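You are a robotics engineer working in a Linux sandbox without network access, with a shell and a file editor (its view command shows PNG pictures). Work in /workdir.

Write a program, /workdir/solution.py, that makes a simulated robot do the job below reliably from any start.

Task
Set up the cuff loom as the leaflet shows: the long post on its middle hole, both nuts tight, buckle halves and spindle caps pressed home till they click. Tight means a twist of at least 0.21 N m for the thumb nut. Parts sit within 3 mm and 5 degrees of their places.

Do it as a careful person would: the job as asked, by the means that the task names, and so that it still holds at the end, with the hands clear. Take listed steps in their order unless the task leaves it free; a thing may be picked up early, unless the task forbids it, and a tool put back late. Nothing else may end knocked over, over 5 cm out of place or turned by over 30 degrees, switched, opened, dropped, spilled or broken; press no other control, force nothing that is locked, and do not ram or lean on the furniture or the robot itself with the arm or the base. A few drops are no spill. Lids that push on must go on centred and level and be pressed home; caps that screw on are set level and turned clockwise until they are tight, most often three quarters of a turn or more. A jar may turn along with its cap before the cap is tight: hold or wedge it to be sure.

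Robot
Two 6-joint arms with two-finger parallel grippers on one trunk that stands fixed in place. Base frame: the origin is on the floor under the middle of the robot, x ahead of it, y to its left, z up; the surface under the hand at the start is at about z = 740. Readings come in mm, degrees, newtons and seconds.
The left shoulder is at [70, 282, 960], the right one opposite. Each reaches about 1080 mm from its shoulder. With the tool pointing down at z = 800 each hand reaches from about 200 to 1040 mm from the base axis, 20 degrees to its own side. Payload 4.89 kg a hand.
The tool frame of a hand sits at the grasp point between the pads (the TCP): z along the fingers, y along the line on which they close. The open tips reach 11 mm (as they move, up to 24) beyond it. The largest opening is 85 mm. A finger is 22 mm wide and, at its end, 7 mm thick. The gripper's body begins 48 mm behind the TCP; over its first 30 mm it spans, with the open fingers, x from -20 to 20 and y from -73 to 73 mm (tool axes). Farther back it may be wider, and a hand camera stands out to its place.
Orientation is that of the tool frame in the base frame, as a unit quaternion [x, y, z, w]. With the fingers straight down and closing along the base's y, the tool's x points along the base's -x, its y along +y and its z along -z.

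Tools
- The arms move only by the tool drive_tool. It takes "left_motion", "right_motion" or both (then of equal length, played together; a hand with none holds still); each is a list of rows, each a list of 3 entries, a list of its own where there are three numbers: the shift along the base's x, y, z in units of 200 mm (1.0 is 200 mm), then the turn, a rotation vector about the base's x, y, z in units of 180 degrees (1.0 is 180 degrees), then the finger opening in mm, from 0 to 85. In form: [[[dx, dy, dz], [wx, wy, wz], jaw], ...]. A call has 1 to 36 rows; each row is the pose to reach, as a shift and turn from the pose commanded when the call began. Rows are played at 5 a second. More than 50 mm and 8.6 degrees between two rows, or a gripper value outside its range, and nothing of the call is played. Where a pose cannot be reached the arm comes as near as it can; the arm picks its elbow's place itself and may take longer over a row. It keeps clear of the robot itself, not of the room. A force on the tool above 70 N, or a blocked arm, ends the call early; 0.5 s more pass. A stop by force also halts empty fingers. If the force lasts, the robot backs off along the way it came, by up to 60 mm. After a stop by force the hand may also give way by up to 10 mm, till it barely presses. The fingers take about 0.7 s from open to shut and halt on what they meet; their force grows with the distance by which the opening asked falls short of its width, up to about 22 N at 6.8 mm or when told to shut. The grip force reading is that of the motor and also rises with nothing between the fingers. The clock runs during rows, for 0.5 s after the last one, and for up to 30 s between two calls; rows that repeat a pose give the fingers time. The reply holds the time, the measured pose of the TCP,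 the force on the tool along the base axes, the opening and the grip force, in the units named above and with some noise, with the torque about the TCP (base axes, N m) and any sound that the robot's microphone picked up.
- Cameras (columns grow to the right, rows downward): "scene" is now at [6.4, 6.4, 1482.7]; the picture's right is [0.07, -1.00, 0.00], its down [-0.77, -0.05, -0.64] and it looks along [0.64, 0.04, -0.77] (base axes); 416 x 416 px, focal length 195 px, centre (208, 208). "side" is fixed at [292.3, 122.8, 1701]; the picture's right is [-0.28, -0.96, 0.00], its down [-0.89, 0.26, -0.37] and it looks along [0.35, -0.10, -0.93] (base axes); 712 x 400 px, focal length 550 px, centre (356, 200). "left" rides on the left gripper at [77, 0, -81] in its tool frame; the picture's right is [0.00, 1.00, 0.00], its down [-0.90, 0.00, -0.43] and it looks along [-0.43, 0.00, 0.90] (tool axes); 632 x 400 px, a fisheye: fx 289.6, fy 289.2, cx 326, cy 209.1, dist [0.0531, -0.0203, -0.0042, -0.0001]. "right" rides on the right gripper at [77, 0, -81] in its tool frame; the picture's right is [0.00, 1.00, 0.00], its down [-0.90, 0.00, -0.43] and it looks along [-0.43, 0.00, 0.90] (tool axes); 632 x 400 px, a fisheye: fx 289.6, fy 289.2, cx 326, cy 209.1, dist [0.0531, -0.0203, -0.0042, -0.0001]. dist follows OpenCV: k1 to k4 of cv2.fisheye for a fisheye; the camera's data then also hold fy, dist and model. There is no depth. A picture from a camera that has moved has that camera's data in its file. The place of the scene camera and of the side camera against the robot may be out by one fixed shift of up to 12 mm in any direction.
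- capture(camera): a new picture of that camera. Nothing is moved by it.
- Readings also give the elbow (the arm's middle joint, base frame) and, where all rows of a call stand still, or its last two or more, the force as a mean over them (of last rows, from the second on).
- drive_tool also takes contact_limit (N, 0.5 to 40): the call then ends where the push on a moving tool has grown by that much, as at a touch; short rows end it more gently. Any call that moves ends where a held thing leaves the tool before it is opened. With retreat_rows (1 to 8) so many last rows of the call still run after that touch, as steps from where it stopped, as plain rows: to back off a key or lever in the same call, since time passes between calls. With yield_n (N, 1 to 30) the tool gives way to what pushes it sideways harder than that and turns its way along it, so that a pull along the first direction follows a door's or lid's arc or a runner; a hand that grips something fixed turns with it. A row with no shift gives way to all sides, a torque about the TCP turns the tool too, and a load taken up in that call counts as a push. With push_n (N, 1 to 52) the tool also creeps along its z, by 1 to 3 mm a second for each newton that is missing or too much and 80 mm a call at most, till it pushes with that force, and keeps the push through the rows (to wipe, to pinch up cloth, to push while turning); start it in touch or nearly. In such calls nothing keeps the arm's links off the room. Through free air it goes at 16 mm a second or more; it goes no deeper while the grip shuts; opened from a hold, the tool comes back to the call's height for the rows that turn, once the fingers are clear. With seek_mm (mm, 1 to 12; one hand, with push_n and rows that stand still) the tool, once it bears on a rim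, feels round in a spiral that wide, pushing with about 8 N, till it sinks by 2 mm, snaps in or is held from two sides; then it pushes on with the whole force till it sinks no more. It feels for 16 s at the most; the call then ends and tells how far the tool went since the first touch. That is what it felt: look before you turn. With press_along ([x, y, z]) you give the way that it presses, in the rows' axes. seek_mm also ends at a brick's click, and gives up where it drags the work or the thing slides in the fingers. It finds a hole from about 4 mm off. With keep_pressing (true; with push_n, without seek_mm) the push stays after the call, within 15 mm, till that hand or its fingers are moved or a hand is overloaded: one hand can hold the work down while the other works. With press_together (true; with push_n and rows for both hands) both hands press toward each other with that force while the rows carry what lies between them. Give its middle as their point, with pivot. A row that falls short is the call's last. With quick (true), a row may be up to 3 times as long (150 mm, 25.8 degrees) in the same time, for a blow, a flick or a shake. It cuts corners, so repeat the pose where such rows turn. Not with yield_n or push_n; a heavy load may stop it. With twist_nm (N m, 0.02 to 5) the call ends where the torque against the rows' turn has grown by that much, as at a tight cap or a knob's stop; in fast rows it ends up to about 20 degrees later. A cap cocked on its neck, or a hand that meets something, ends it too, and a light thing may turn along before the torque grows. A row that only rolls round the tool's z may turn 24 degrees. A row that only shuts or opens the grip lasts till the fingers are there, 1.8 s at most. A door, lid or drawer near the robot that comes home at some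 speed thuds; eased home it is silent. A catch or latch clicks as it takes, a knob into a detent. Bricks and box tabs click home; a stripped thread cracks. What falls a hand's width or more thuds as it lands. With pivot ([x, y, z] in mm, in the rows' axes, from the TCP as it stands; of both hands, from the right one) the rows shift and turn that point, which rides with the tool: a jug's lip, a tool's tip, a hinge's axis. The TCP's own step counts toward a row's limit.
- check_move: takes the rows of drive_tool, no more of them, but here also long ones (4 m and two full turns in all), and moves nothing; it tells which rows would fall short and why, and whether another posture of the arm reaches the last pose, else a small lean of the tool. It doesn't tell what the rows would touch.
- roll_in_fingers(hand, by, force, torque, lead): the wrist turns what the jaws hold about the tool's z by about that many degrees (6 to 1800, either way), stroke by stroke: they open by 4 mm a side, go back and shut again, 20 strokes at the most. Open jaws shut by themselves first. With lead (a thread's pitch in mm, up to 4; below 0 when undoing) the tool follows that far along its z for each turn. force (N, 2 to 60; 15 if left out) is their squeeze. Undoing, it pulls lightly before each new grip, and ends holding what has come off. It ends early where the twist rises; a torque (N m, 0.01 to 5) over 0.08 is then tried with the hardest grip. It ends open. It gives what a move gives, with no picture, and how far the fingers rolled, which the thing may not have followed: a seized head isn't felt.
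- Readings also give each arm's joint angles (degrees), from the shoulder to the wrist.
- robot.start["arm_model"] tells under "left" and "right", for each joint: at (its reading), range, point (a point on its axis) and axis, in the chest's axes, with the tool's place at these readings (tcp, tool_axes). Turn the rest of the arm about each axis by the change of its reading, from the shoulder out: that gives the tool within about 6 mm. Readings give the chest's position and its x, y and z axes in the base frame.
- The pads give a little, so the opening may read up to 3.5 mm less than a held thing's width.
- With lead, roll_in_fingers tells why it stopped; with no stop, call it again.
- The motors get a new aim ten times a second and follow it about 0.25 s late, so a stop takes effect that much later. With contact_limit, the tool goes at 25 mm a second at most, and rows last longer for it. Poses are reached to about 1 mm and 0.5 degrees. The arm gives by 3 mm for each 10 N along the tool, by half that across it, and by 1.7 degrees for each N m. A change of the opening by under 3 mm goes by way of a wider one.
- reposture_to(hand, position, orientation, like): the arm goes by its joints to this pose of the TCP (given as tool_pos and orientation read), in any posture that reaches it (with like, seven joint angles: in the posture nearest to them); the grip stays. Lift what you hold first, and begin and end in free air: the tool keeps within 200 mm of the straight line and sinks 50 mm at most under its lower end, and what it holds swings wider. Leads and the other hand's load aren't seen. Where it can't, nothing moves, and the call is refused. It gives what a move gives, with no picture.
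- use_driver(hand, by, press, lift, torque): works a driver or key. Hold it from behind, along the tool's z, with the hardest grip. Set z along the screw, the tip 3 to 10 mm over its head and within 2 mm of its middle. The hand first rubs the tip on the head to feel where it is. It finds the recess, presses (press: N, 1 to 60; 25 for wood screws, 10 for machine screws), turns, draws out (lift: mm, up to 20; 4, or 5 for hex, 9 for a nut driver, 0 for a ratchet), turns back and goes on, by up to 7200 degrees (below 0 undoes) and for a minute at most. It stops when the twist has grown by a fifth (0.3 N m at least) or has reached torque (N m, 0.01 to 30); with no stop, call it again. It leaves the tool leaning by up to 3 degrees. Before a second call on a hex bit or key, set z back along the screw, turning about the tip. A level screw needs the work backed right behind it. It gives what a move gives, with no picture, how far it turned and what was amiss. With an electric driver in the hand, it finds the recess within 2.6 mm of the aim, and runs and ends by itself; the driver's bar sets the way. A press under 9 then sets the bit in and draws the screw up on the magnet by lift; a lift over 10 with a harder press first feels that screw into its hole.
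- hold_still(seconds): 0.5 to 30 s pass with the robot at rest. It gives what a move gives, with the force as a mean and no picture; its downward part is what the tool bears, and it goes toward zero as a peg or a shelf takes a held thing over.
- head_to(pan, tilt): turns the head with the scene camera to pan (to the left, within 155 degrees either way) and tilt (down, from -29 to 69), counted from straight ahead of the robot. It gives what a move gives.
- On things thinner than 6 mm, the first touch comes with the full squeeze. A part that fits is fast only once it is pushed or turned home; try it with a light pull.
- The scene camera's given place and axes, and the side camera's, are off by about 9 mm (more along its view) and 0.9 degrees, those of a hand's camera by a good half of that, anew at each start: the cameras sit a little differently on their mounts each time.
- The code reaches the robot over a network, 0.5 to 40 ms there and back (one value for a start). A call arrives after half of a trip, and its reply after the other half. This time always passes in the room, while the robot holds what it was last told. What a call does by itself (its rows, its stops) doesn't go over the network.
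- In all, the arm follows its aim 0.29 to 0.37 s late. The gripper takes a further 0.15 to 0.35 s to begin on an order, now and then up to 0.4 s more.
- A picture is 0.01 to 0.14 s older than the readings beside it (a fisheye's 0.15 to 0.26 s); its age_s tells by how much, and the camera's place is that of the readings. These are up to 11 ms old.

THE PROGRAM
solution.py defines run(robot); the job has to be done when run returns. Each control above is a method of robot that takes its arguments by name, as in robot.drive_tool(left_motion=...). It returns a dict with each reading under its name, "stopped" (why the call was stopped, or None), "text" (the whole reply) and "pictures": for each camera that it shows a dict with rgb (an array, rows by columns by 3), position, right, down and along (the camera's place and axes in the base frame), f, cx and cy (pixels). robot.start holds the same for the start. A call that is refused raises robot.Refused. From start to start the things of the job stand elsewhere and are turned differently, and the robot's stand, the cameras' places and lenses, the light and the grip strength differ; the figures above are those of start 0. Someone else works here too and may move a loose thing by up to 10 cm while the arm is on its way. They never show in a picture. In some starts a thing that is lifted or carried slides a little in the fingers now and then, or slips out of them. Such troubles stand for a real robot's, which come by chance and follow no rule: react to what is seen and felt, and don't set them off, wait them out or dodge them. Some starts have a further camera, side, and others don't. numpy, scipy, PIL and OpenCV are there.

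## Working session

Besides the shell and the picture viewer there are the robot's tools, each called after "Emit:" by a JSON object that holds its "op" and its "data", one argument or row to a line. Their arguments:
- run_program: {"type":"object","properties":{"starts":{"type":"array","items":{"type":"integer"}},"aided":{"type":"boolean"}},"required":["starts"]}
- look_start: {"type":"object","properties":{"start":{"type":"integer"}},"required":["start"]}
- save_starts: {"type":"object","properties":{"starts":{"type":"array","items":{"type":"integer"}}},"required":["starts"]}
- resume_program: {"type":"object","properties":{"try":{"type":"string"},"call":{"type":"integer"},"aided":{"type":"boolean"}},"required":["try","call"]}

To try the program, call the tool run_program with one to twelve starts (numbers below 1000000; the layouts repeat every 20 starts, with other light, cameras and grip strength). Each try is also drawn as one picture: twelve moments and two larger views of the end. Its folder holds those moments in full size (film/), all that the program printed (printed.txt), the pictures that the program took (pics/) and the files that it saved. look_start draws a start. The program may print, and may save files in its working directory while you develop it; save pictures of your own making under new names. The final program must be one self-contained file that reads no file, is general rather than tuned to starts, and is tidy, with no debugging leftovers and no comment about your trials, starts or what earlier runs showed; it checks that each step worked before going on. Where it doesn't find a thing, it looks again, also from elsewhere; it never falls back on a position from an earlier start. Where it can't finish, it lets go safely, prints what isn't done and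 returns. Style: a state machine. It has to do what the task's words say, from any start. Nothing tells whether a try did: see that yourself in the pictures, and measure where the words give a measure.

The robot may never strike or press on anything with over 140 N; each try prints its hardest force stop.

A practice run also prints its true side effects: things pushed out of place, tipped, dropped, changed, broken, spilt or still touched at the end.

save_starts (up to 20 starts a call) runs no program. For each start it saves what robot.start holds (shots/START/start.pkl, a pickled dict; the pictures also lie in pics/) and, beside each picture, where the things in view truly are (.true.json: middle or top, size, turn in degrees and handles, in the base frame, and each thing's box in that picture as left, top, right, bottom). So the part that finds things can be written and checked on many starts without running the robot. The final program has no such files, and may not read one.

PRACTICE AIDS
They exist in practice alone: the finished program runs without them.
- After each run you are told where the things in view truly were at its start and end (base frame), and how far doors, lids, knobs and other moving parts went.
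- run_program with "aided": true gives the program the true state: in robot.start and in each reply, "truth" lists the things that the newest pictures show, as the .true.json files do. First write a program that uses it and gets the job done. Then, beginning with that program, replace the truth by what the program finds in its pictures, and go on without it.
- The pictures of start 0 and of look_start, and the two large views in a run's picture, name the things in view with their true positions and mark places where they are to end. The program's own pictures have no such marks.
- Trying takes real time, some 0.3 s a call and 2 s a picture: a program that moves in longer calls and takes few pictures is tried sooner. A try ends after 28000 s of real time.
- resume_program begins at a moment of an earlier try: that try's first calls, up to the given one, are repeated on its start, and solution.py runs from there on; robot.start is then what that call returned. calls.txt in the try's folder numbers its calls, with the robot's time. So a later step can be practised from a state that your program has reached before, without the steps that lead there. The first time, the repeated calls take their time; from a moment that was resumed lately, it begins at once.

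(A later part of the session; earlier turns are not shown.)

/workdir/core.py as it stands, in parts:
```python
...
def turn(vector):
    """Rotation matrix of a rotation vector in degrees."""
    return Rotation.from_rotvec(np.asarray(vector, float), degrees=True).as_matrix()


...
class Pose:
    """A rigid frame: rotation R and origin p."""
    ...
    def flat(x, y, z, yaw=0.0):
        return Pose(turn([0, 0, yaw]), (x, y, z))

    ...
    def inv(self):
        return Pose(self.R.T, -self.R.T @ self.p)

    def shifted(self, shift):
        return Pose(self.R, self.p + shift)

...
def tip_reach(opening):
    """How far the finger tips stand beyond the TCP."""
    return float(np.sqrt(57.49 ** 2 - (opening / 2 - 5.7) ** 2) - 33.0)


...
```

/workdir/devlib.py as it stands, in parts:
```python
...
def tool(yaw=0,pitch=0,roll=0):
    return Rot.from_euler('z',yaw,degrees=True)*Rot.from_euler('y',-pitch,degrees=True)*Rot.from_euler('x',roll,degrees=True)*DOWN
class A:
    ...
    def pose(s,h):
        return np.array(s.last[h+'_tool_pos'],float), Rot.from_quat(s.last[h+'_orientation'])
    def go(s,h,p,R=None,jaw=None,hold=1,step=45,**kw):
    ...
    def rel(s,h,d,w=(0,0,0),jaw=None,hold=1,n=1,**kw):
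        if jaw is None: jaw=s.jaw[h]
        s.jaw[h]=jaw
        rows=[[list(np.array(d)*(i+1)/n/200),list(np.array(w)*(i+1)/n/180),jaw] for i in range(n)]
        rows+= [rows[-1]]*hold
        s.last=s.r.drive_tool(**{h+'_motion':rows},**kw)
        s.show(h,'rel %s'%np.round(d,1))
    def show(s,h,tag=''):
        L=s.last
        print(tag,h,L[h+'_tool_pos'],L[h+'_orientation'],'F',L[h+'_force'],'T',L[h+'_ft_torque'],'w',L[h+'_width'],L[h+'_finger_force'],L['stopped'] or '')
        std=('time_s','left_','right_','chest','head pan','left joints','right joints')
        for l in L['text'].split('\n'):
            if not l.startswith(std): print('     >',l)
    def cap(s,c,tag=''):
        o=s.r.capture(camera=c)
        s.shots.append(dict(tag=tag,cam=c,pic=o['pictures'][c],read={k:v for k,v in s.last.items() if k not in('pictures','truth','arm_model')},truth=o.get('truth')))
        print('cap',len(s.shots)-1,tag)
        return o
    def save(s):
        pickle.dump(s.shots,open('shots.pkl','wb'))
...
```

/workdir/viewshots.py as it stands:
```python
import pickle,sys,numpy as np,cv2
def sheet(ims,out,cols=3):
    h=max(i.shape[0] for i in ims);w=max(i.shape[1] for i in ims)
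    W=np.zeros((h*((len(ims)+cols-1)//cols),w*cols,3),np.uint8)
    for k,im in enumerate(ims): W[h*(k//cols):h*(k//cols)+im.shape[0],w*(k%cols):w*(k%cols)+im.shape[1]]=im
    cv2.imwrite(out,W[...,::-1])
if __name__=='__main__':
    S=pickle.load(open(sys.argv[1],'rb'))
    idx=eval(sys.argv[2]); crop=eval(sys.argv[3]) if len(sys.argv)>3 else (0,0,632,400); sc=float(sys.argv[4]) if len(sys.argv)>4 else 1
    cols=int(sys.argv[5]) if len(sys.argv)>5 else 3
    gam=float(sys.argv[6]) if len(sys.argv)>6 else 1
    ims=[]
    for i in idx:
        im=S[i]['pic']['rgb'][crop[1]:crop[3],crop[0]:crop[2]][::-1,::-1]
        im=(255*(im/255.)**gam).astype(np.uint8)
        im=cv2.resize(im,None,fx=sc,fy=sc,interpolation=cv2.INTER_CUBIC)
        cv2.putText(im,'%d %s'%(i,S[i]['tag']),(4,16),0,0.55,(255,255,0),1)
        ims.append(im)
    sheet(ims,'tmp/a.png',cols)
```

View /workdir/tmp/a.png

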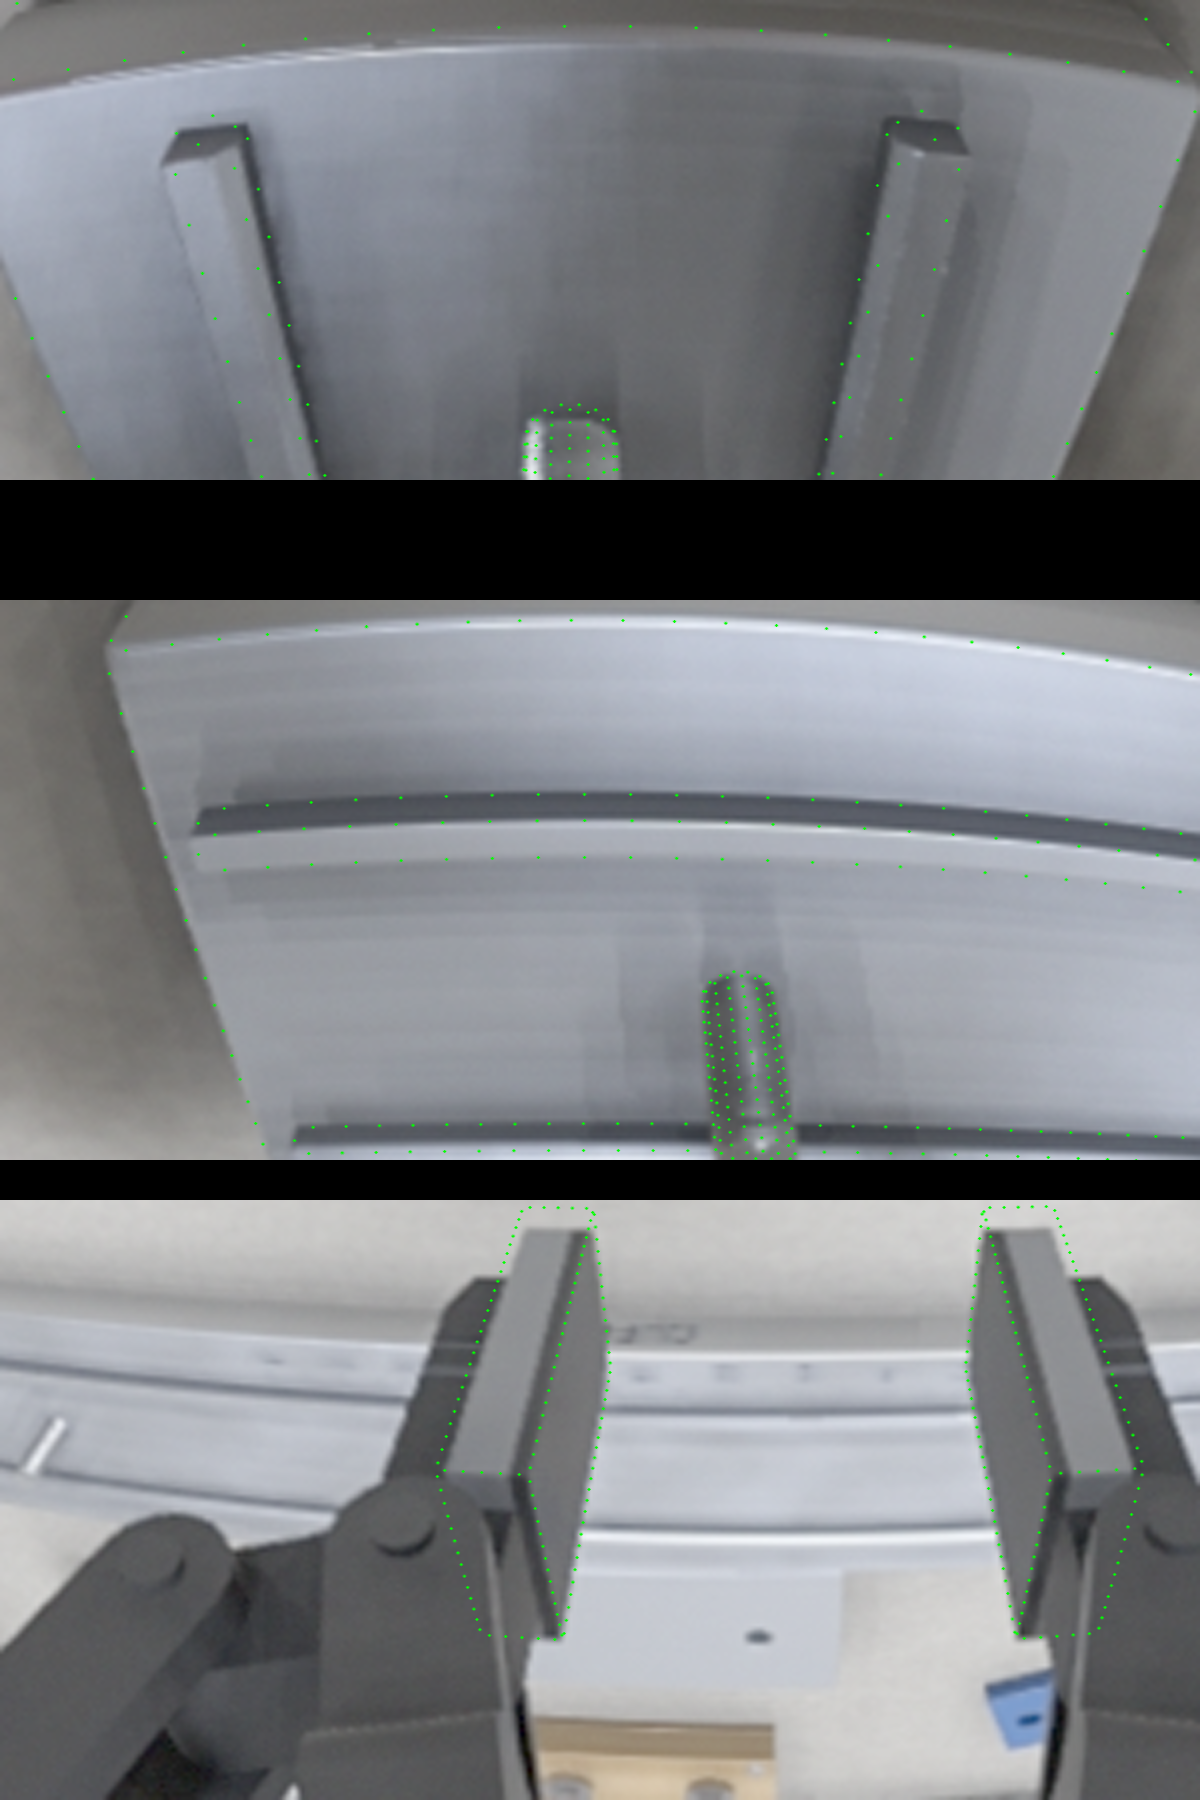

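Emit:
{"op": "run_program", "data": {
  "starts": [0],
  "aided": true
}}

```text
start 0: the program ran to its end; ended at 74 s after 63 calls; force stops 0; side effects: none; picture: runs/005_start0/film.png
truly, at the start (base frame, mm): cuff loom bed middle [604.0, 50.0, 761.0], turned -90.0 degrees; short post middle [668.0, -110.0, 770.0], turned 88.0 degrees; long post middle [702.0, 242.0, 770.0], turned -71.0 degrees; bobbin spindle middle [748.0, 76.0, 781.0], turned 90.0 degrees; orange bobbin middle [492.0, 344.0, 762.0], turned 26.0 degrees; bobbin spindle middle [748.0, 24.0, 781.0], turned 90.0 degrees; green bobbin middle [718.0, -253.0, 762.0], turned 0.0 degrees; red buckle tongue middle [621.0, -269.0, 746.0], turned 20.0 degrees; red buckle socket middle [597.0, 357.0, 746.0], turned -169.0 degrees; thumb nut middle [698.0, 382.0, 747.0], turned 90.0 degrees; thumb nut middle [748.0, -139.0, 747.0], turned 80.0 degrees; spindle cap middle [491.0, 232.0, 749.0], turned -36.0 degrees; spindle cap middle [493.0, -186.0, 749.0], turned -54.0 degrees; pin block middle [573.0, -360.0, 752.0], turned -78.0 degrees; guide plate middle [678.0, -350.0, 745.0], turned -98.0 degrees; white sample bracelet middle [594.0, 523.0, 749.0], turned -58.0 degrees
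truly, at the end (base frame, mm): cuff loom bed middle [604.0, 50.0, 761.0], turned -90.0 degrees; short post middle [668.0, -110.0, 770.0], turned 88.0 degrees; long post middle [702.0, 242.0, 770.0], turned -71.0 degrees; bobbin spindle middle [748.0, 76.0, 781.0], turned 90.0 degrees; orange bobbin middle [492.0, 344.0, 762.0], turned 26.0 degrees; bobbin spindle middle [748.0, 24.0, 781.0], turned 90.0 degrees; green bobbin middle [718.0, -253.0, 762.0], turned 0.0 degrees; red buckle tongue middle [621.0, -269.0, 746.0], turned 20.0 degrees; red buckle socket middle [597.0, 357.0, 746.0], turned -169.0 degrees; thumb nut middle [698.0, 382.0, 747.0], turned 90.0 degrees; thumb nut middle [748.0, -139.0, 747.0], turned 80.0 degrees; spindle cap middle [491.0, 232.0, 749.0], turned -36.0 degrees; spindle cap middle [493.0, -186.0, 749.0], turned -54.0 degrees; pin block middle [573.0, -360.0, 752.0], turned -78.0 degrees; guide plate middle [678.0, -350.0, 745.0], turned -98.0 degrees; ball post middle [693.0, -435.0, 756.0], turned -90.0 degrees
{} err [ 0.1 -0.3  0.2] [0. 0. 0.] 32.1
[  0.   0. -10.] [0. 0. 0.] {} err [ 0.3 -0.3 -0.4] [0. 0. 0.] 33.1
[ 0.  0. 10.] [0. 0. 0.] {} err [ 0.3 -0.4  0.2] [0. 0. 0.] 34.2
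[  0.   0. -30.] [0. 0. 0.] {} err [ 0.3 -0.4 -0.1] [0. 0. 0.] 35.3
[ 0.  0. 30.] [0. 0. 0.] {} err [ 0.5 -0.5  0.5] [0. 0. 0.] 36.3
[  0.   0. -30.] [0. 0. 0.] {} err [ 0.1 -0.2  0.3] [0. 0. 0.] 37.4
[ 0.  0. 30.] [0. 0. 0.] {} err [ 1.3 -0.2 -0.3] [0. 0. 0.] 38.5
[  0.   0. -30.] [0. 0. 0.] {} err [ 0.8 -1.   0.3] [0. 0. 0.] 39.5
[ 0.  0. 30.] [0. 0. 0.] {} err [ 0.5  0.  -0.9] [0. 0. 0.] 40.6
[0.5 0.  0. ] [0. 0. 0.] {} err [-0.1  0.  -1. ] [0. 0. 0.] 41.7
[0.5 0.  0. ] [0. 0. 0.] {} err [0.6 0.2 0. ] [0. 0. 0.] 42.8
[0.5 0.  0. ] [0. 0. 0.] {} err [0.1 0.2 0. ] [0. 0. 0.] 43.8
[0.5 0.  0. ] [0. 0. 0.] {} err [0.6 0.1 0.1] [0. 0. 0.] 44.9
[0.5 0.  0. ] [0. 0. 0.] {} err [0.  0.  0.1] [0. 0. 0.] 46.0
[0.5 0.  0. ] [0. 0. 0.] {} err [-0.5  0.   0.1] [0. 0. 0.] 47.0
[ 0.  0. -2.] [0. 0. 0.] {'contact_limit': 10} err [-0.6  0.   0.2] [0. 0. 0.] 48.1
[ 0.  0. -2.] [0. 0. 0.] {'contact_limit': 10} err [ 0.3  0.1 -0.9] [0. 0. 0.] 49.2
[ 0.  0. -2.] [0. 0. 0.] {'contact_limit': 10} err [0.2 0.3 0.1] [0. 0. 0.] 50.2
[ 0.  0. -2.] [0. 0. 0.] {'contact_limit': 10} err [0.3 0.2 0.1] [0. 0. 0.] 51.3
[ 0.  0. -2.] [0. 0. 0.] {'contact_limit': 10} err [0.5 0.3 0. ] [0. 0. 0.] 52.4
[ 0.  0. -2.] [0. 0. 0.] {'contact_limit': 10} err [ 0.2  0.1 -0.1] [0. 0. 0.] 53.5
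[0.  1.5 0. ] [0. 0. 0.] {'contact_limit': 10} err [ 0.1 -0.3  0. ] [0. 0. 0.] 54.5
[0.  1.5 0. ] [0. 0. 0.] {'contact_limit': 10} err [0.2 0.1 0. ] [0. 0. 0.] 55.6
[0.  1.5 0. ] [0. 0. 0.] {'contact_limit': 10} err [ 0.1 -0.3  0. ] [0. 0. 0.] 56.7
[0.  1.5 0. ] [0. 0. 0.] {'contact_limit': 10} err [-0.1 -0.1  0. ] [0. 0. 0.] 57.7
[0. 0. 0.] [0.  0.  0.3] {} err [-0.1 -0.2 -0.1] [ 0.   0.  -0.3] 58.8
[0. 0. 0.] [0.  0.  0.3] {} err [-0.1 -0.2 -0.1] [ 0.    0.   -0.14] 59.9
[0. 0. 0.] [0.  0.  0.3] {} err [-0.1 -0.2  0. ] [0.   0.   0.13] 61.0
[0. 0. 0.] [0.  0.  0.3] {} err [-0.1 -0.2  0. ] [ 0.    0.   -0.17] 62.0
[0. 0. 0.] [0. 0. 2.] {} err [-0.1 -0.2  0. ] [ 0.    0.   -0.11] 63.1
[0. 0. 0.] [0. 0. 2.] {} err [-0.1 -0.2  0. ] [ 0.    0.   -0.04] 64.2
[0. 0. 0.] [0. 0. 2.] {} err [-0.2 -0.3  0. ] [0.   0.   0.14] 65.2
[  0.   0. -10.] [0. 0. 0.] {} err [ 0.1 -0.1  0.1] [0.   0.   0.14] 68.1
[  0.   0. -10.] [0. 0. 0.] {} err [-0.4 -0.3  0.2] [0.   0.   0.14] 71.0
[  0.   0. -10.] [0. 0. 0.] {} err [-0.3 -0.4  0.6] [0.   0.   0.14] 73.8
```

```bash
cd /workdir; head -32 runs/005_start0/printed.txt | cut -c1-100
```

```text
[-100. -150. -150.] [0. 0. 0.] {} err [-1.   0.8 -0.3] [0. 0. 0.] 2.1
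[ 0.   0.  -0.5] [0. 0. 0.] {} err [-1.1  0.7  0.1] [0. 0. 0.] 3.2
[0.  0.  0.5] [0. 0. 0.] {} err [-1.1  0.7 -0.4] [0. 0. 0.] 4.2
[ 0.   0.  -0.5] [0. 0. 0.] {} err [ 0.1 -0.3 -0.2] [0. 0. 0.] 5.3
[0.  0.  0.5] [0. 0. 0.] {} err [ 0.1 -0.3 -0.7] [0. 0. 0.] 6.4
[ 0.   0.  -0.5] [0. 0. 0.] {} err [ 0.1 -0.3 -0.2] [0. 0. 0.] 7.5
[0.  0.  0.5] [0. 0. 0.] {} err [ 0.1 -0.3 -0.7] [0. 0. 0.] 8.5
[ 0.   0.  -1.2] [0. 0. 0.] {} err [ 0.2 -0.4 -0.4] [0. 0. 0.] 9.6
[0.  0.  1.2] [0. 0. 0.] {} err [-0.1 -0.5 -0.5] [0. 0. 0.] 10.7
[ 0.   0.  -1.2] [0. 0. 0.] {} err [ 0.  -0.3 -0.5] [0. 0. 0.] 11.7
[0.  0.  1.2] [0. 0. 0.] {} err [-0.1 -0.4  0.3] [0. 0. 0.] 12.8
[ 0.   0.  -1.2] [0. 0. 0.] {} err [ 0.  -0.2 -0.3] [0. 0. 0.] 13.9
[0.  0.  1.2] [0. 0. 0.] {} err [ 0.2 -0.4 -0.5] [0. 0. 0.] 14.9
[ 0.  0. -2.] [0. 0. 0.] {} err [ 0.2 -0.2  0.4] [0. 0. 0.] 16.0
[0. 0. 2.] [0. 0. 0.] {} err [ 0.2 -0.5  0.3] [0. 0. 0.] 17.1
[ 0.  0. -2.] [0. 0. 0.] {} err [ 0.  -0.2  0.2] [0. 0. 0.] 18.1
[0. 0. 2.] [0. 0. 0.] {} err [ 0.3 -0.1  0.5] [0. 0. 0.] 19.2
[ 0.  0. -2.] [0. 0. 0.] {} err [ 0.1 -0.3  0.3] [0. 0. 0.] 20.3
[0. 0. 2.] [0. 0. 0.] {} err [ 0.3 -0.2  0.2] [0. 0. 0.] 21.4
[ 0.  0. -4.] [0. 0. 0.] {} err [ 0.2 -0.2 -0.2] [0. 0. 0.] 22.4
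[0. 0. 4.] [0. 0. 0.] {} err [ 0.3 -0.4  0.1] [0. 0. 0.] 23.5
[ 0.  0. -4.] [0. 0. 0.] {} err [ 0.3 -0.5 -0.2] [0. 0. 0.] 24.6
[0. 0. 4.] [0. 0. 0.] {} err [ 0.1 -0.2  0.1] [0. 0. 0.] 25.6
[ 0.  0. -4.] [0. 0. 0.] {} err [ 0.  -0.4  0. ] [0. 0. 0.] 26.7
[0. 0. 4.] [0. 0. 0.] {} err [ 0.2 -0.4  0.1] [0. 0. 0.] 27.8
[  0.   0. -10.] [0. 0. 0.] {} err [ 0.1 -0.4 -0.1] [0. 0. 0.] 28.9
[ 0.  0. 10.] [0. 0. 0.] {} err [ 0.1 -0.3 -0.6] [0. 0. 0.] 29.9
[  0.   0. -10.] [0. 0. 0.] {} err [ 0.  -0.2  0. ] [0. 0. 0.] 31.0
[ 0.  0. 10.] [0. 0. 0.] {} err [ 0.1 -0.3  0.2] [0. 0. 0.] 32.1
[  0.   0. -10.] [0. 0. 0.] {} err [ 0.3 -0.3 -0.4] [0. 0. 0.] 33.1
[ 0.  0. 10.] [0. 0. 0.] {} err [ 0.3 -0.4  0.2] [0. 0. 0.] 34.2
[  0.   0. -30.] [0. 0. 0.] {} err [ 0.3 -0.4 -0.1] [0. 0. 0.] 35.3
```

```bash
cd /workdir
cat >> devlib.py <<'E'

from core import Pose, turn, turn_vector, tip_reach
def T(x,y,z,xdir):
    """tool pose pointing down with tool x heading xdir"""
    return Pose(turn([0,0,xdir])@np.diag([1.,-1,-1]),(x,y,z))
def goP(a,h,P,**kw): a.go(h,P.p,Rot.from_matrix(P.R),**kw)
def travel(a,h,P,z=880,**kw):
    p0,_=a.pose(h)
    if p0[2]<z-2: a.go(h,[p0[0],p0[1],z])
    a.go(h,[P.p[0],P.p[1],max(z,P.p[2])],Rot.from_matrix(P.R),**kw)
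def fine(a,h,P,way=(0,0,-1),**kw):
    way=np.array(way,float)
    goP(a,h,P.shifted(-6*way),**kw);a.rel(h,3*way);goP(a,h,P)
def cur(a,h):
    p,R=a.pose(h);return Pose(R.as_matrix(),p)
def call(a,h,name,**kw):
    a.last=getattr(a.r,name)(**kw);a.show(h,name+' '+str({k:v for k,v in kw.items() if 'motion' not in k}))
BED=Pose.flat(573,50.1,740,-90)
E
cat > solution.py <<'E'
import sys; sys.path.insert(0,'/workdir')
from devlib import *
def run(robot):
    a=A(robot)
    for h,src,dst in (('right',Pose.flat(667.91,-126.8,740,-91.57),BED@Pose.flat(-141,0,18,0)),('left',Pose.flat(692.04,270.54,740,108.99),BED@Pose.flat(100.7,0,18,180))):
        o='left' if h=='right' else 'right'
        a.go(o,[480,560 if o=='left' else -520,960],tool())
        G=T(0,0,42,180)
        travel(a,h,src@G,jaw=58);fine(a,h,src@G);a.cap(h,'pre')
        a.rel(h,[0,0,0],jaw=0,hold=0);a.cap(h,'grip')
        held=cur(a,h).inv()@src
        P=dst@held.inv()
        travel(a,h,P,z=880);fine(a,h,P.shifted([0,0,28]));a.cap(h,'over')
        goP(a,h,P.shifted([0,0,-2]),step=2,contact_limit=6);a.cap(h,'in')
        a.rel(h,[0,0,0],jaw=56,hold=0);a.cap(h,'rel')
        a.rel(h,[0,0,90],n=3)
    a.go('left',[480,560,960],tool())
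    h='right'
    nut=Pose.flat(748,-139,740,80)
    G=T(748,-139,740+15-7+tip_reach(29),185)
    travel(a,h,G,jaw=45);fine(a,h,G);a.cap(h,'pre')
    a.rel(h,[0,0,0],jaw=0,hold=0);a.cap(h,'grip')
    s=BED([165,0,42])
    P=T(s[0],s[1],s[2]+8+tip_reach(29),-90+45)
    travel(a,h,P,z=880);fine(a,h,P.shifted([0,0,3]));a.cap(h,'over')
    goP(a,h,P.shifted([0,0,-10]),step=1.5,contact_limit=4);a.cap(h,'on')
    call(a,h,'roll_in_fingers',hand=h,by=360,lead=1.25,torque=0.3);a.cap(h,'rolled')
    a.save()
E
```

```text
(no output)
```

Emit:
{"op": "run_program", "data": {
  "starts": [0],
  "aided": true
}}

```text
start 0: the program ran to its end; ended at 105 s after 56 calls; force stops 0; side effects: none; picture: runs/006_start0/film.png
truly, at the start (base frame, mm): cuff loom bed middle [604.0, 50.0, 761.0], turned -90.0 degrees; short post middle [668.0, -110.0, 770.0], turned 88.0 degrees; long post middle [702.0, 242.0, 770.0], turned -71.0 degrees; bobbin spindle middle [748.0, 76.0, 781.0], turned 90.0 degrees; orange bobbin middle [492.0, 344.0, 762.0], turned 26.0 degrees; bobbin spindle middle [748.0, 24.0, 781.0], turned 90.0 degrees; green bobbin middle [718.0, -253.0, 762.0], turned 0.0 degrees; red buckle tongue middle [621.0, -269.0, 746.0], turned 20.0 degrees; red buckle socket middle [597.0, 357.0, 746.0], turned -169.0 degrees; thumb nut middle [698.0, 382.0, 747.0], turned 90.0 degrees; thumb nut middle [748.0, -139.0, 747.0], turned 80.0 degrees; spindle cap middle [491.0, 232.0, 749.0], turned -36.0 degrees; spindle cap middle [493.0, -186.0, 749.0], turned -54.0 degrees; pin block middle [573.0, -360.0, 752.0], turned -78.0 degrees; guide plate middle [678.0, -350.0, 745.0], turned -98.0 degrees; white sample bracelet middle [594.0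, 523.0, 749.0], turned -58.0 degrees
truly, at the end (base frame, mm): cuff loom bed middle [604.0, 50.0, 761.0], turned -90.0 degrees; short post middle [573.0, 208.0, 788.0], turned 89.0 degrees; long post middle [573.0, -81.0, 788.0], turned -88.0 degrees; bobbin spindle middle [748.0, 76.0, 781.0], turned 90.0 degrees; orange bobbin middle [492.0, 344.0, 762.0], turned 26.0 degrees; bobbin spindle middle [748.0, 24.0, 781.0], turned 90.0 degrees; green bobbin middle [718.0, -253.0, 762.0], turned 0.0 degrees; red buckle tongue middle [621.0, -269.0, 746.0], turned 20.0 degrees; red buckle socket middle [597.0, 357.0, 746.0], turned -169.0 degrees; thumb nut middle [698.0, 382.0, 747.0], turned 90.0 degrees; thumb nut middle [573.0, -115.0, 781.0], turned -157.0 degrees; spindle cap middle [491.0, 232.0, 749.0], turned -36.0 degrees; spindle cap middle [493.0, -186.0, 749.0], turned -54.0 degrees; purple sample bracelet middle [472.0, 527.0, 749.0], turned 132.0 degrees; teal tier middle [493.0, 650.0, 761.0], turned -86.0 degrees; white sample bracelet middle [594.0, 523.0, 749.0], turned -58.0 degrees
0 21.3 
cap 8 in
rel [0 0 0] left [572.4, -51.2, 799.9] [-0.705, 0.709, -0.001, 0.001] F [-0.6, -0.6, -0.1] T [0.04, -0.02, 0.03] w 56.2 0.0 
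cap 9 rel
rel [ 0  0 90] left [571.7, -51.0, 888.5] [-0.705, 0.709, -0.001, 0.001] F [-0.2, 0.5, 0.2] T [0.02, -0.02, 0.04] w 56.2 0.1 
go [480 560 960] left [480.4, 560.0, 960.4] [0.003, 1.0, 0.002, 0.001] F [0.2, -0.1, 0.9] T [-0.02, 0.0, 0.0] w 56.2 0.1 
go [ 748. -139.  880.] right [748.4, -138.8, 880.3] [-0.043, 0.999, -0.001, 0.002] F [0.1, -0.2, -0.5] T [0.01, 0.05, -0.05] w 45.6 0.1 
go [ 748.  -139.   777.8] right [747.3, -139.6, 777.1] [-0.043, 0.999, 0.003, 0.0] F [0.7, 0.5, 0.3] T [0.0, 0.03, 0.02] w 44.6 0.0 
rel [ 0.  0. -3.] right [747.5, -139.7, 774.2] [-0.043, 0.999, 0.003, 0.0] F [0.4, 0.9, -0.1] T [0.02, 0.02, 0.03] w 44.6 0.1 
go [ 748.  -139.   771.8] right [748.8, -138.5, 772.1] [-0.047, 0.999, -0.001, 0.0] F [1.6, 0.8, 0.4] T [-0.05, 0.02, -0.03] w 44.6 0.0 
cap 10 pre
rel [0 0 0] right [748.8, -138.5, 772.2] [-0.047, 0.999, -0.001, 0.0] F [0.4, 0.6, -0.1] T [0.01, -0.02, -0.02] w 27.8 21.7 
cap 11 grip
go [ 748.8 -138.5  880. ] right [748.9, -137.4, 880.1] [-0.047, 0.999, -0.001, 0.0] F [0.5, 0.1, -0.7] T [0.01, 0.03, 0.03] w 27.8 22.2 
go [ 573.  -114.9  880. ] right [573.3, -115.6, 879.6] [0.924, -0.383, 0.001, 0.0] F [0.4, 1.1, -0.9] T [-0.02, 0.04, -0.03] w 27.8 21.6 
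go [ 573.  -114.9  822.8] right [572.4, -114.2, 822.9] [0.924, -0.383, 0.002, 0.001] F [0.0, -0.5, 0.0] T [0.0, 0.0, 0.01] w 27.8 21.6 
rel [ 0.  0. -3.] right [572.1, -114.3, 819.2] [0.924, -0.383, 0.001, 0.0] F [0.1, -0.3, -1.3] T [-0.01, -0.01, -0.01] w 27.8 22.1 
go [ 573.  -114.9  816.8] right [573.2, -115.4, 817.1] [0.924, -0.383, 0.001, 0.0] F [1.2, -0.2, -0.8] T [-0.01, 0.02, 0.02] w 27.8 21.4 
cap 12 over
go [ 573.  -114.9  803.8] right [572.8, -114.7, 813.1] [0.924, -0.383, 0.001, 0.0] F [-0.4, 0.5, -1.3] T [0.0, 0.02, 0.02] w 27.8 21.5 stopped in row 6 (right hand): the force on the tool changed by as much as was asked; the commanded pose now lies on the row's line, as far along as the tool got
     > stopped in row 6 (right hand): the force on the tool changed by as much as was asked; the commanded pose now lies on the row's line, as far along as the tool got
cap 13 on
roll_in_fingers {'hand': 'right', 'by': 360, 'lead': 1.25, 'torque': 0.3} right [572.8, -114.8, 809.6] [0.383, 0.924, 0.001, -0.005] F [0.0, -0.1, -0.1] T [-0.04, 0.01, -0.02] w 41.8 0.1 
     > fingers rolled: 360.0
     > strokes: 3
cap 14 rolled
```

```bash
cd /workdir; head -42 runs/006_start0/printed.txt | grep -v "^cap\|   >" | cut -c1-170; python3 viewshots.py runs/006_start0/shots.pkl "[1,2,3,6,7,8,11,12,14]" "(120,100,530,400)" 1.3 3 0.8
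```

```text
go [480 560 960] left [479.0, 560.1, 959.9] [0.0, 1.0, -0.001, 0.001] F [0.2, -0.3, 0.2] T [0.03, 0.02, 0.01] w 85.2 0.0 
go [ 667.9 -126.8  880. ] right [667.8, -127.1, 879.9] [0.716, 0.698, -0.001, -0.001] F [-0.1, 0.0, 0.0] T [-0.01, -0.01, -0.01] w 58.7 0.1 
go [ 667.9 -126.8  788. ] right [667.7, -127.1, 787.6] [0.716, 0.698, 0.002, 0.001] F [-0.5, -0.4, 0.1] T [0.0, -0.02, 0.01] w 58.1 0.0 
rel [ 0.  0. -3.] right [667.6, -127.0, 784.8] [0.716, 0.698, 0.002, 0.001] F [-0.1, 0.0, 0.6] T [0.02, 0.0, -0.05] w 58.1 0.1 
go [ 667.9 -126.8  782. ] right [667.5, -127.1, 782.6] [0.716, 0.698, 0.002, 0.001] F [0.0, 0.1, 0.1] T [0.0, -0.01, -0.03] w 58.1 0.1 
rel [0 0 0] right [667.5, -126.7, 781.8] [0.717, 0.697, 0.0, 0.0] F [-0.5, -0.7, -0.2] T [0.01, 0.04, 0.0] w 39.9 21.7 
go [ 667.5 -126.7  880. ] right [668.8, -127.0, 880.4] [0.717, 0.697, -0.001, -0.001] F [-0.2, 0.1, -1.5] T [-0.06, 0.0, -0.01] w 39.9 22.4 
go [572.6 191.2 880. ] right [571.2, 192.4, 879.8] [0.709, 0.705, 0.001, 0.003] F [-0.2, 0.2, -1.5] T [0.0, 0.0, -0.02] w 39.9 21.8 
go [572.6 191.2 833.8] right [572.8, 190.8, 833.4] [0.706, 0.708, -0.001, -0.004] F [-0.4, 0.1, -1.3] T [-0.01, 0.03, -0.01] w 39.9 21.8 
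rel [ 0.  0. -3.] right [572.8, 190.6, 830.7] [0.706, 0.708, -0.001, -0.004] F [-0.4, -0.1, -0.8] T [-0.01, 0.03, 0.01] w 39.9 21.7 
go [572.6 191.2 827.8] right [573.5, 191.3, 827.9] [0.709, 0.705, -0.001, 0.002] F [-0.7, 0.6, -2.2] T [-0.01, 0.01, -0.02] w 39.9 21.9 
go [572.6 191.2 797.8] right [572.6, 191.2, 799.8] [0.707, 0.708, 0.0, 0.0] F [-0.4, 0.2, 2.3] T [-0.01, 0.05, -0.03] w 39.9 21.8 
rel [0 0 0] right [572.6, 190.9, 798.3] [0.707, 0.708, 0.0, 0.0] F [0.5, -0.1, 0.5] T [0.01, 0.0, -0.01] w 56.4 0.0 
rel [ 0  0 90] right [571.8, 190.7, 888.6] [0.707, 0.708, 0.0, 0.0] F [1.2, -0.1, 0.3] T [0.01, 0.0, 0.04] w 56.4 0.1 
go [ 480 -520  960] right [480.1, -519.6, 959.6] [0.0, 1.0, 0.0, -0.002] F [0.0, -0.5, 0.7] T [0.0, 0.01, -0.01] w 56.4 0.1 
go [692.  270.5 880. ] left [693.0, 270.1, 879.4] [0.815, -0.58, 0.0, 0.0] F [0.4, -0.7, -0.3] T [0.03, 0.0, 0.01] w 58.4 0.1 
go [692.  270.5 788. ] left [693.2, 270.8, 789.1] [0.815, -0.58, -0.001, 0.0] F [0.0, 0.0, -0.1] T [-0.01, -0.02, 0.03] w 58.4 0.0 
rel [ 0.  0. -3.] left [693.2, 270.8, 786.4] [0.815, -0.58, -0.001, 0.0] F [0.4, 0.8, 0.0] T [0.02, -0.02, 0.01] w 58.4 0.0 
go [692.  270.5 782. ] left [691.2, 269.7, 781.6] [0.812, -0.584, 0.0, -0.001] F [-0.3, 0.4, 0.3] T [-0.01, 0.03, -0.01] w 58.4 0.1 
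rel [0 0 0] left [691.4, 269.7, 781.7] [0.812, -0.584, 0.0, -0.001] F [0.4, 0.4, -0.3] T [-0.02, 0.0, -0.03] w 40.0 21.4 
go [691.4 269.7 880. ] left [690.8, 271.0, 879.0] [0.812, -0.584, -0.001, 0.0] F [-0.1, 0.2, -2.1] T [0.05, 0.01, -0.02] w 40.0 21.6 
go [572.1 -51.2 880. ] left [572.0, -52.0, 881.1] [-0.707, 0.707, -0.002, 0.0] F [-0.5, 0.6, -2.3] T [0.01, 0.01, 0.03] w 40.0 21.6 
go [572.1 -51.2 833.7] left [572.3, -51.4, 832.8] [-0.704, 0.71, -0.003, 0.001] F [0.5, 0.5, -3.0] T [0.01, 0.02, 0.0] w 40.0 21.9 
rel [ 0.  0. -3.] left [572.2, -51.1, 830.0] [-0.704, 0.71, -0.002, 0.001] F [0.5, 0.3, -2.5] T [0.01, -0.01, 0.02] w 40.0 21.7 
go [572.1 -51.2 827.7] left [572.3, -51.2, 827.6] [-0.704, 0.71, 0.001, 0.004] F [0.0, -0.1, -2.6] T [0.04, 0.0, 0.0] w 40.0 21.7 
go [572.1 -51.2 797.7] left [572.5, -51.2, 799.7] [-0.705, 0.709, -0.001, -0.001] F [2.4, -0.2, 1.3] T [0.03, -0.16, 0.06] w 40.0 21.3 
rel [0 0 0] left [572.4, -51.2, 799.9] [-0.705, 0.709, -0.001, 0.001] F [-0.6, -0.6, -0.1] T [0.04, -0.02, 0.03] w 56.2 0.0 
rel [ 0  0 90] left [571.7, -51.0, 888.5] [-0.705, 0.709, -0.001, 0.001] F [-0.2, 0.5, 0.2] T [0.02, -0.02, 0.04] w 56.2 0.1 
go [480 560 960] left [480.4, 560.0, 960.4] [0.003, 1.0, 0.002, 0.001] F [0.2, -0.1, 0.9] T [-0.02, 0.0, 0.0] w 56.2 0.1 
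go [ 748. -139.  880.] right [748.4, -138.8, 880.3] [-0.043, 0.999, -0.001, 0.002] F [0.1, -0.2, -0.5] T [0.01, 0.05, -0.05] w 45.6 0.1 
go [ 748.  -139.   777.8] right [747.3, -139.6, 777.1] [-0.043, 0.999, 0.003, 0.0] F [0.7, 0.5, 0.3] T [0.0, 0.03, 0.02] w 44.6 0.0 
rel [ 0.  0. -3.] right [747.5, -139.7, 774.2] [-0.043, 0.999, 0.003, 0.0] F [0.4, 0.9, -0.1] T [0.02, 0.02, 0.03] w 44.6 0.1 
```

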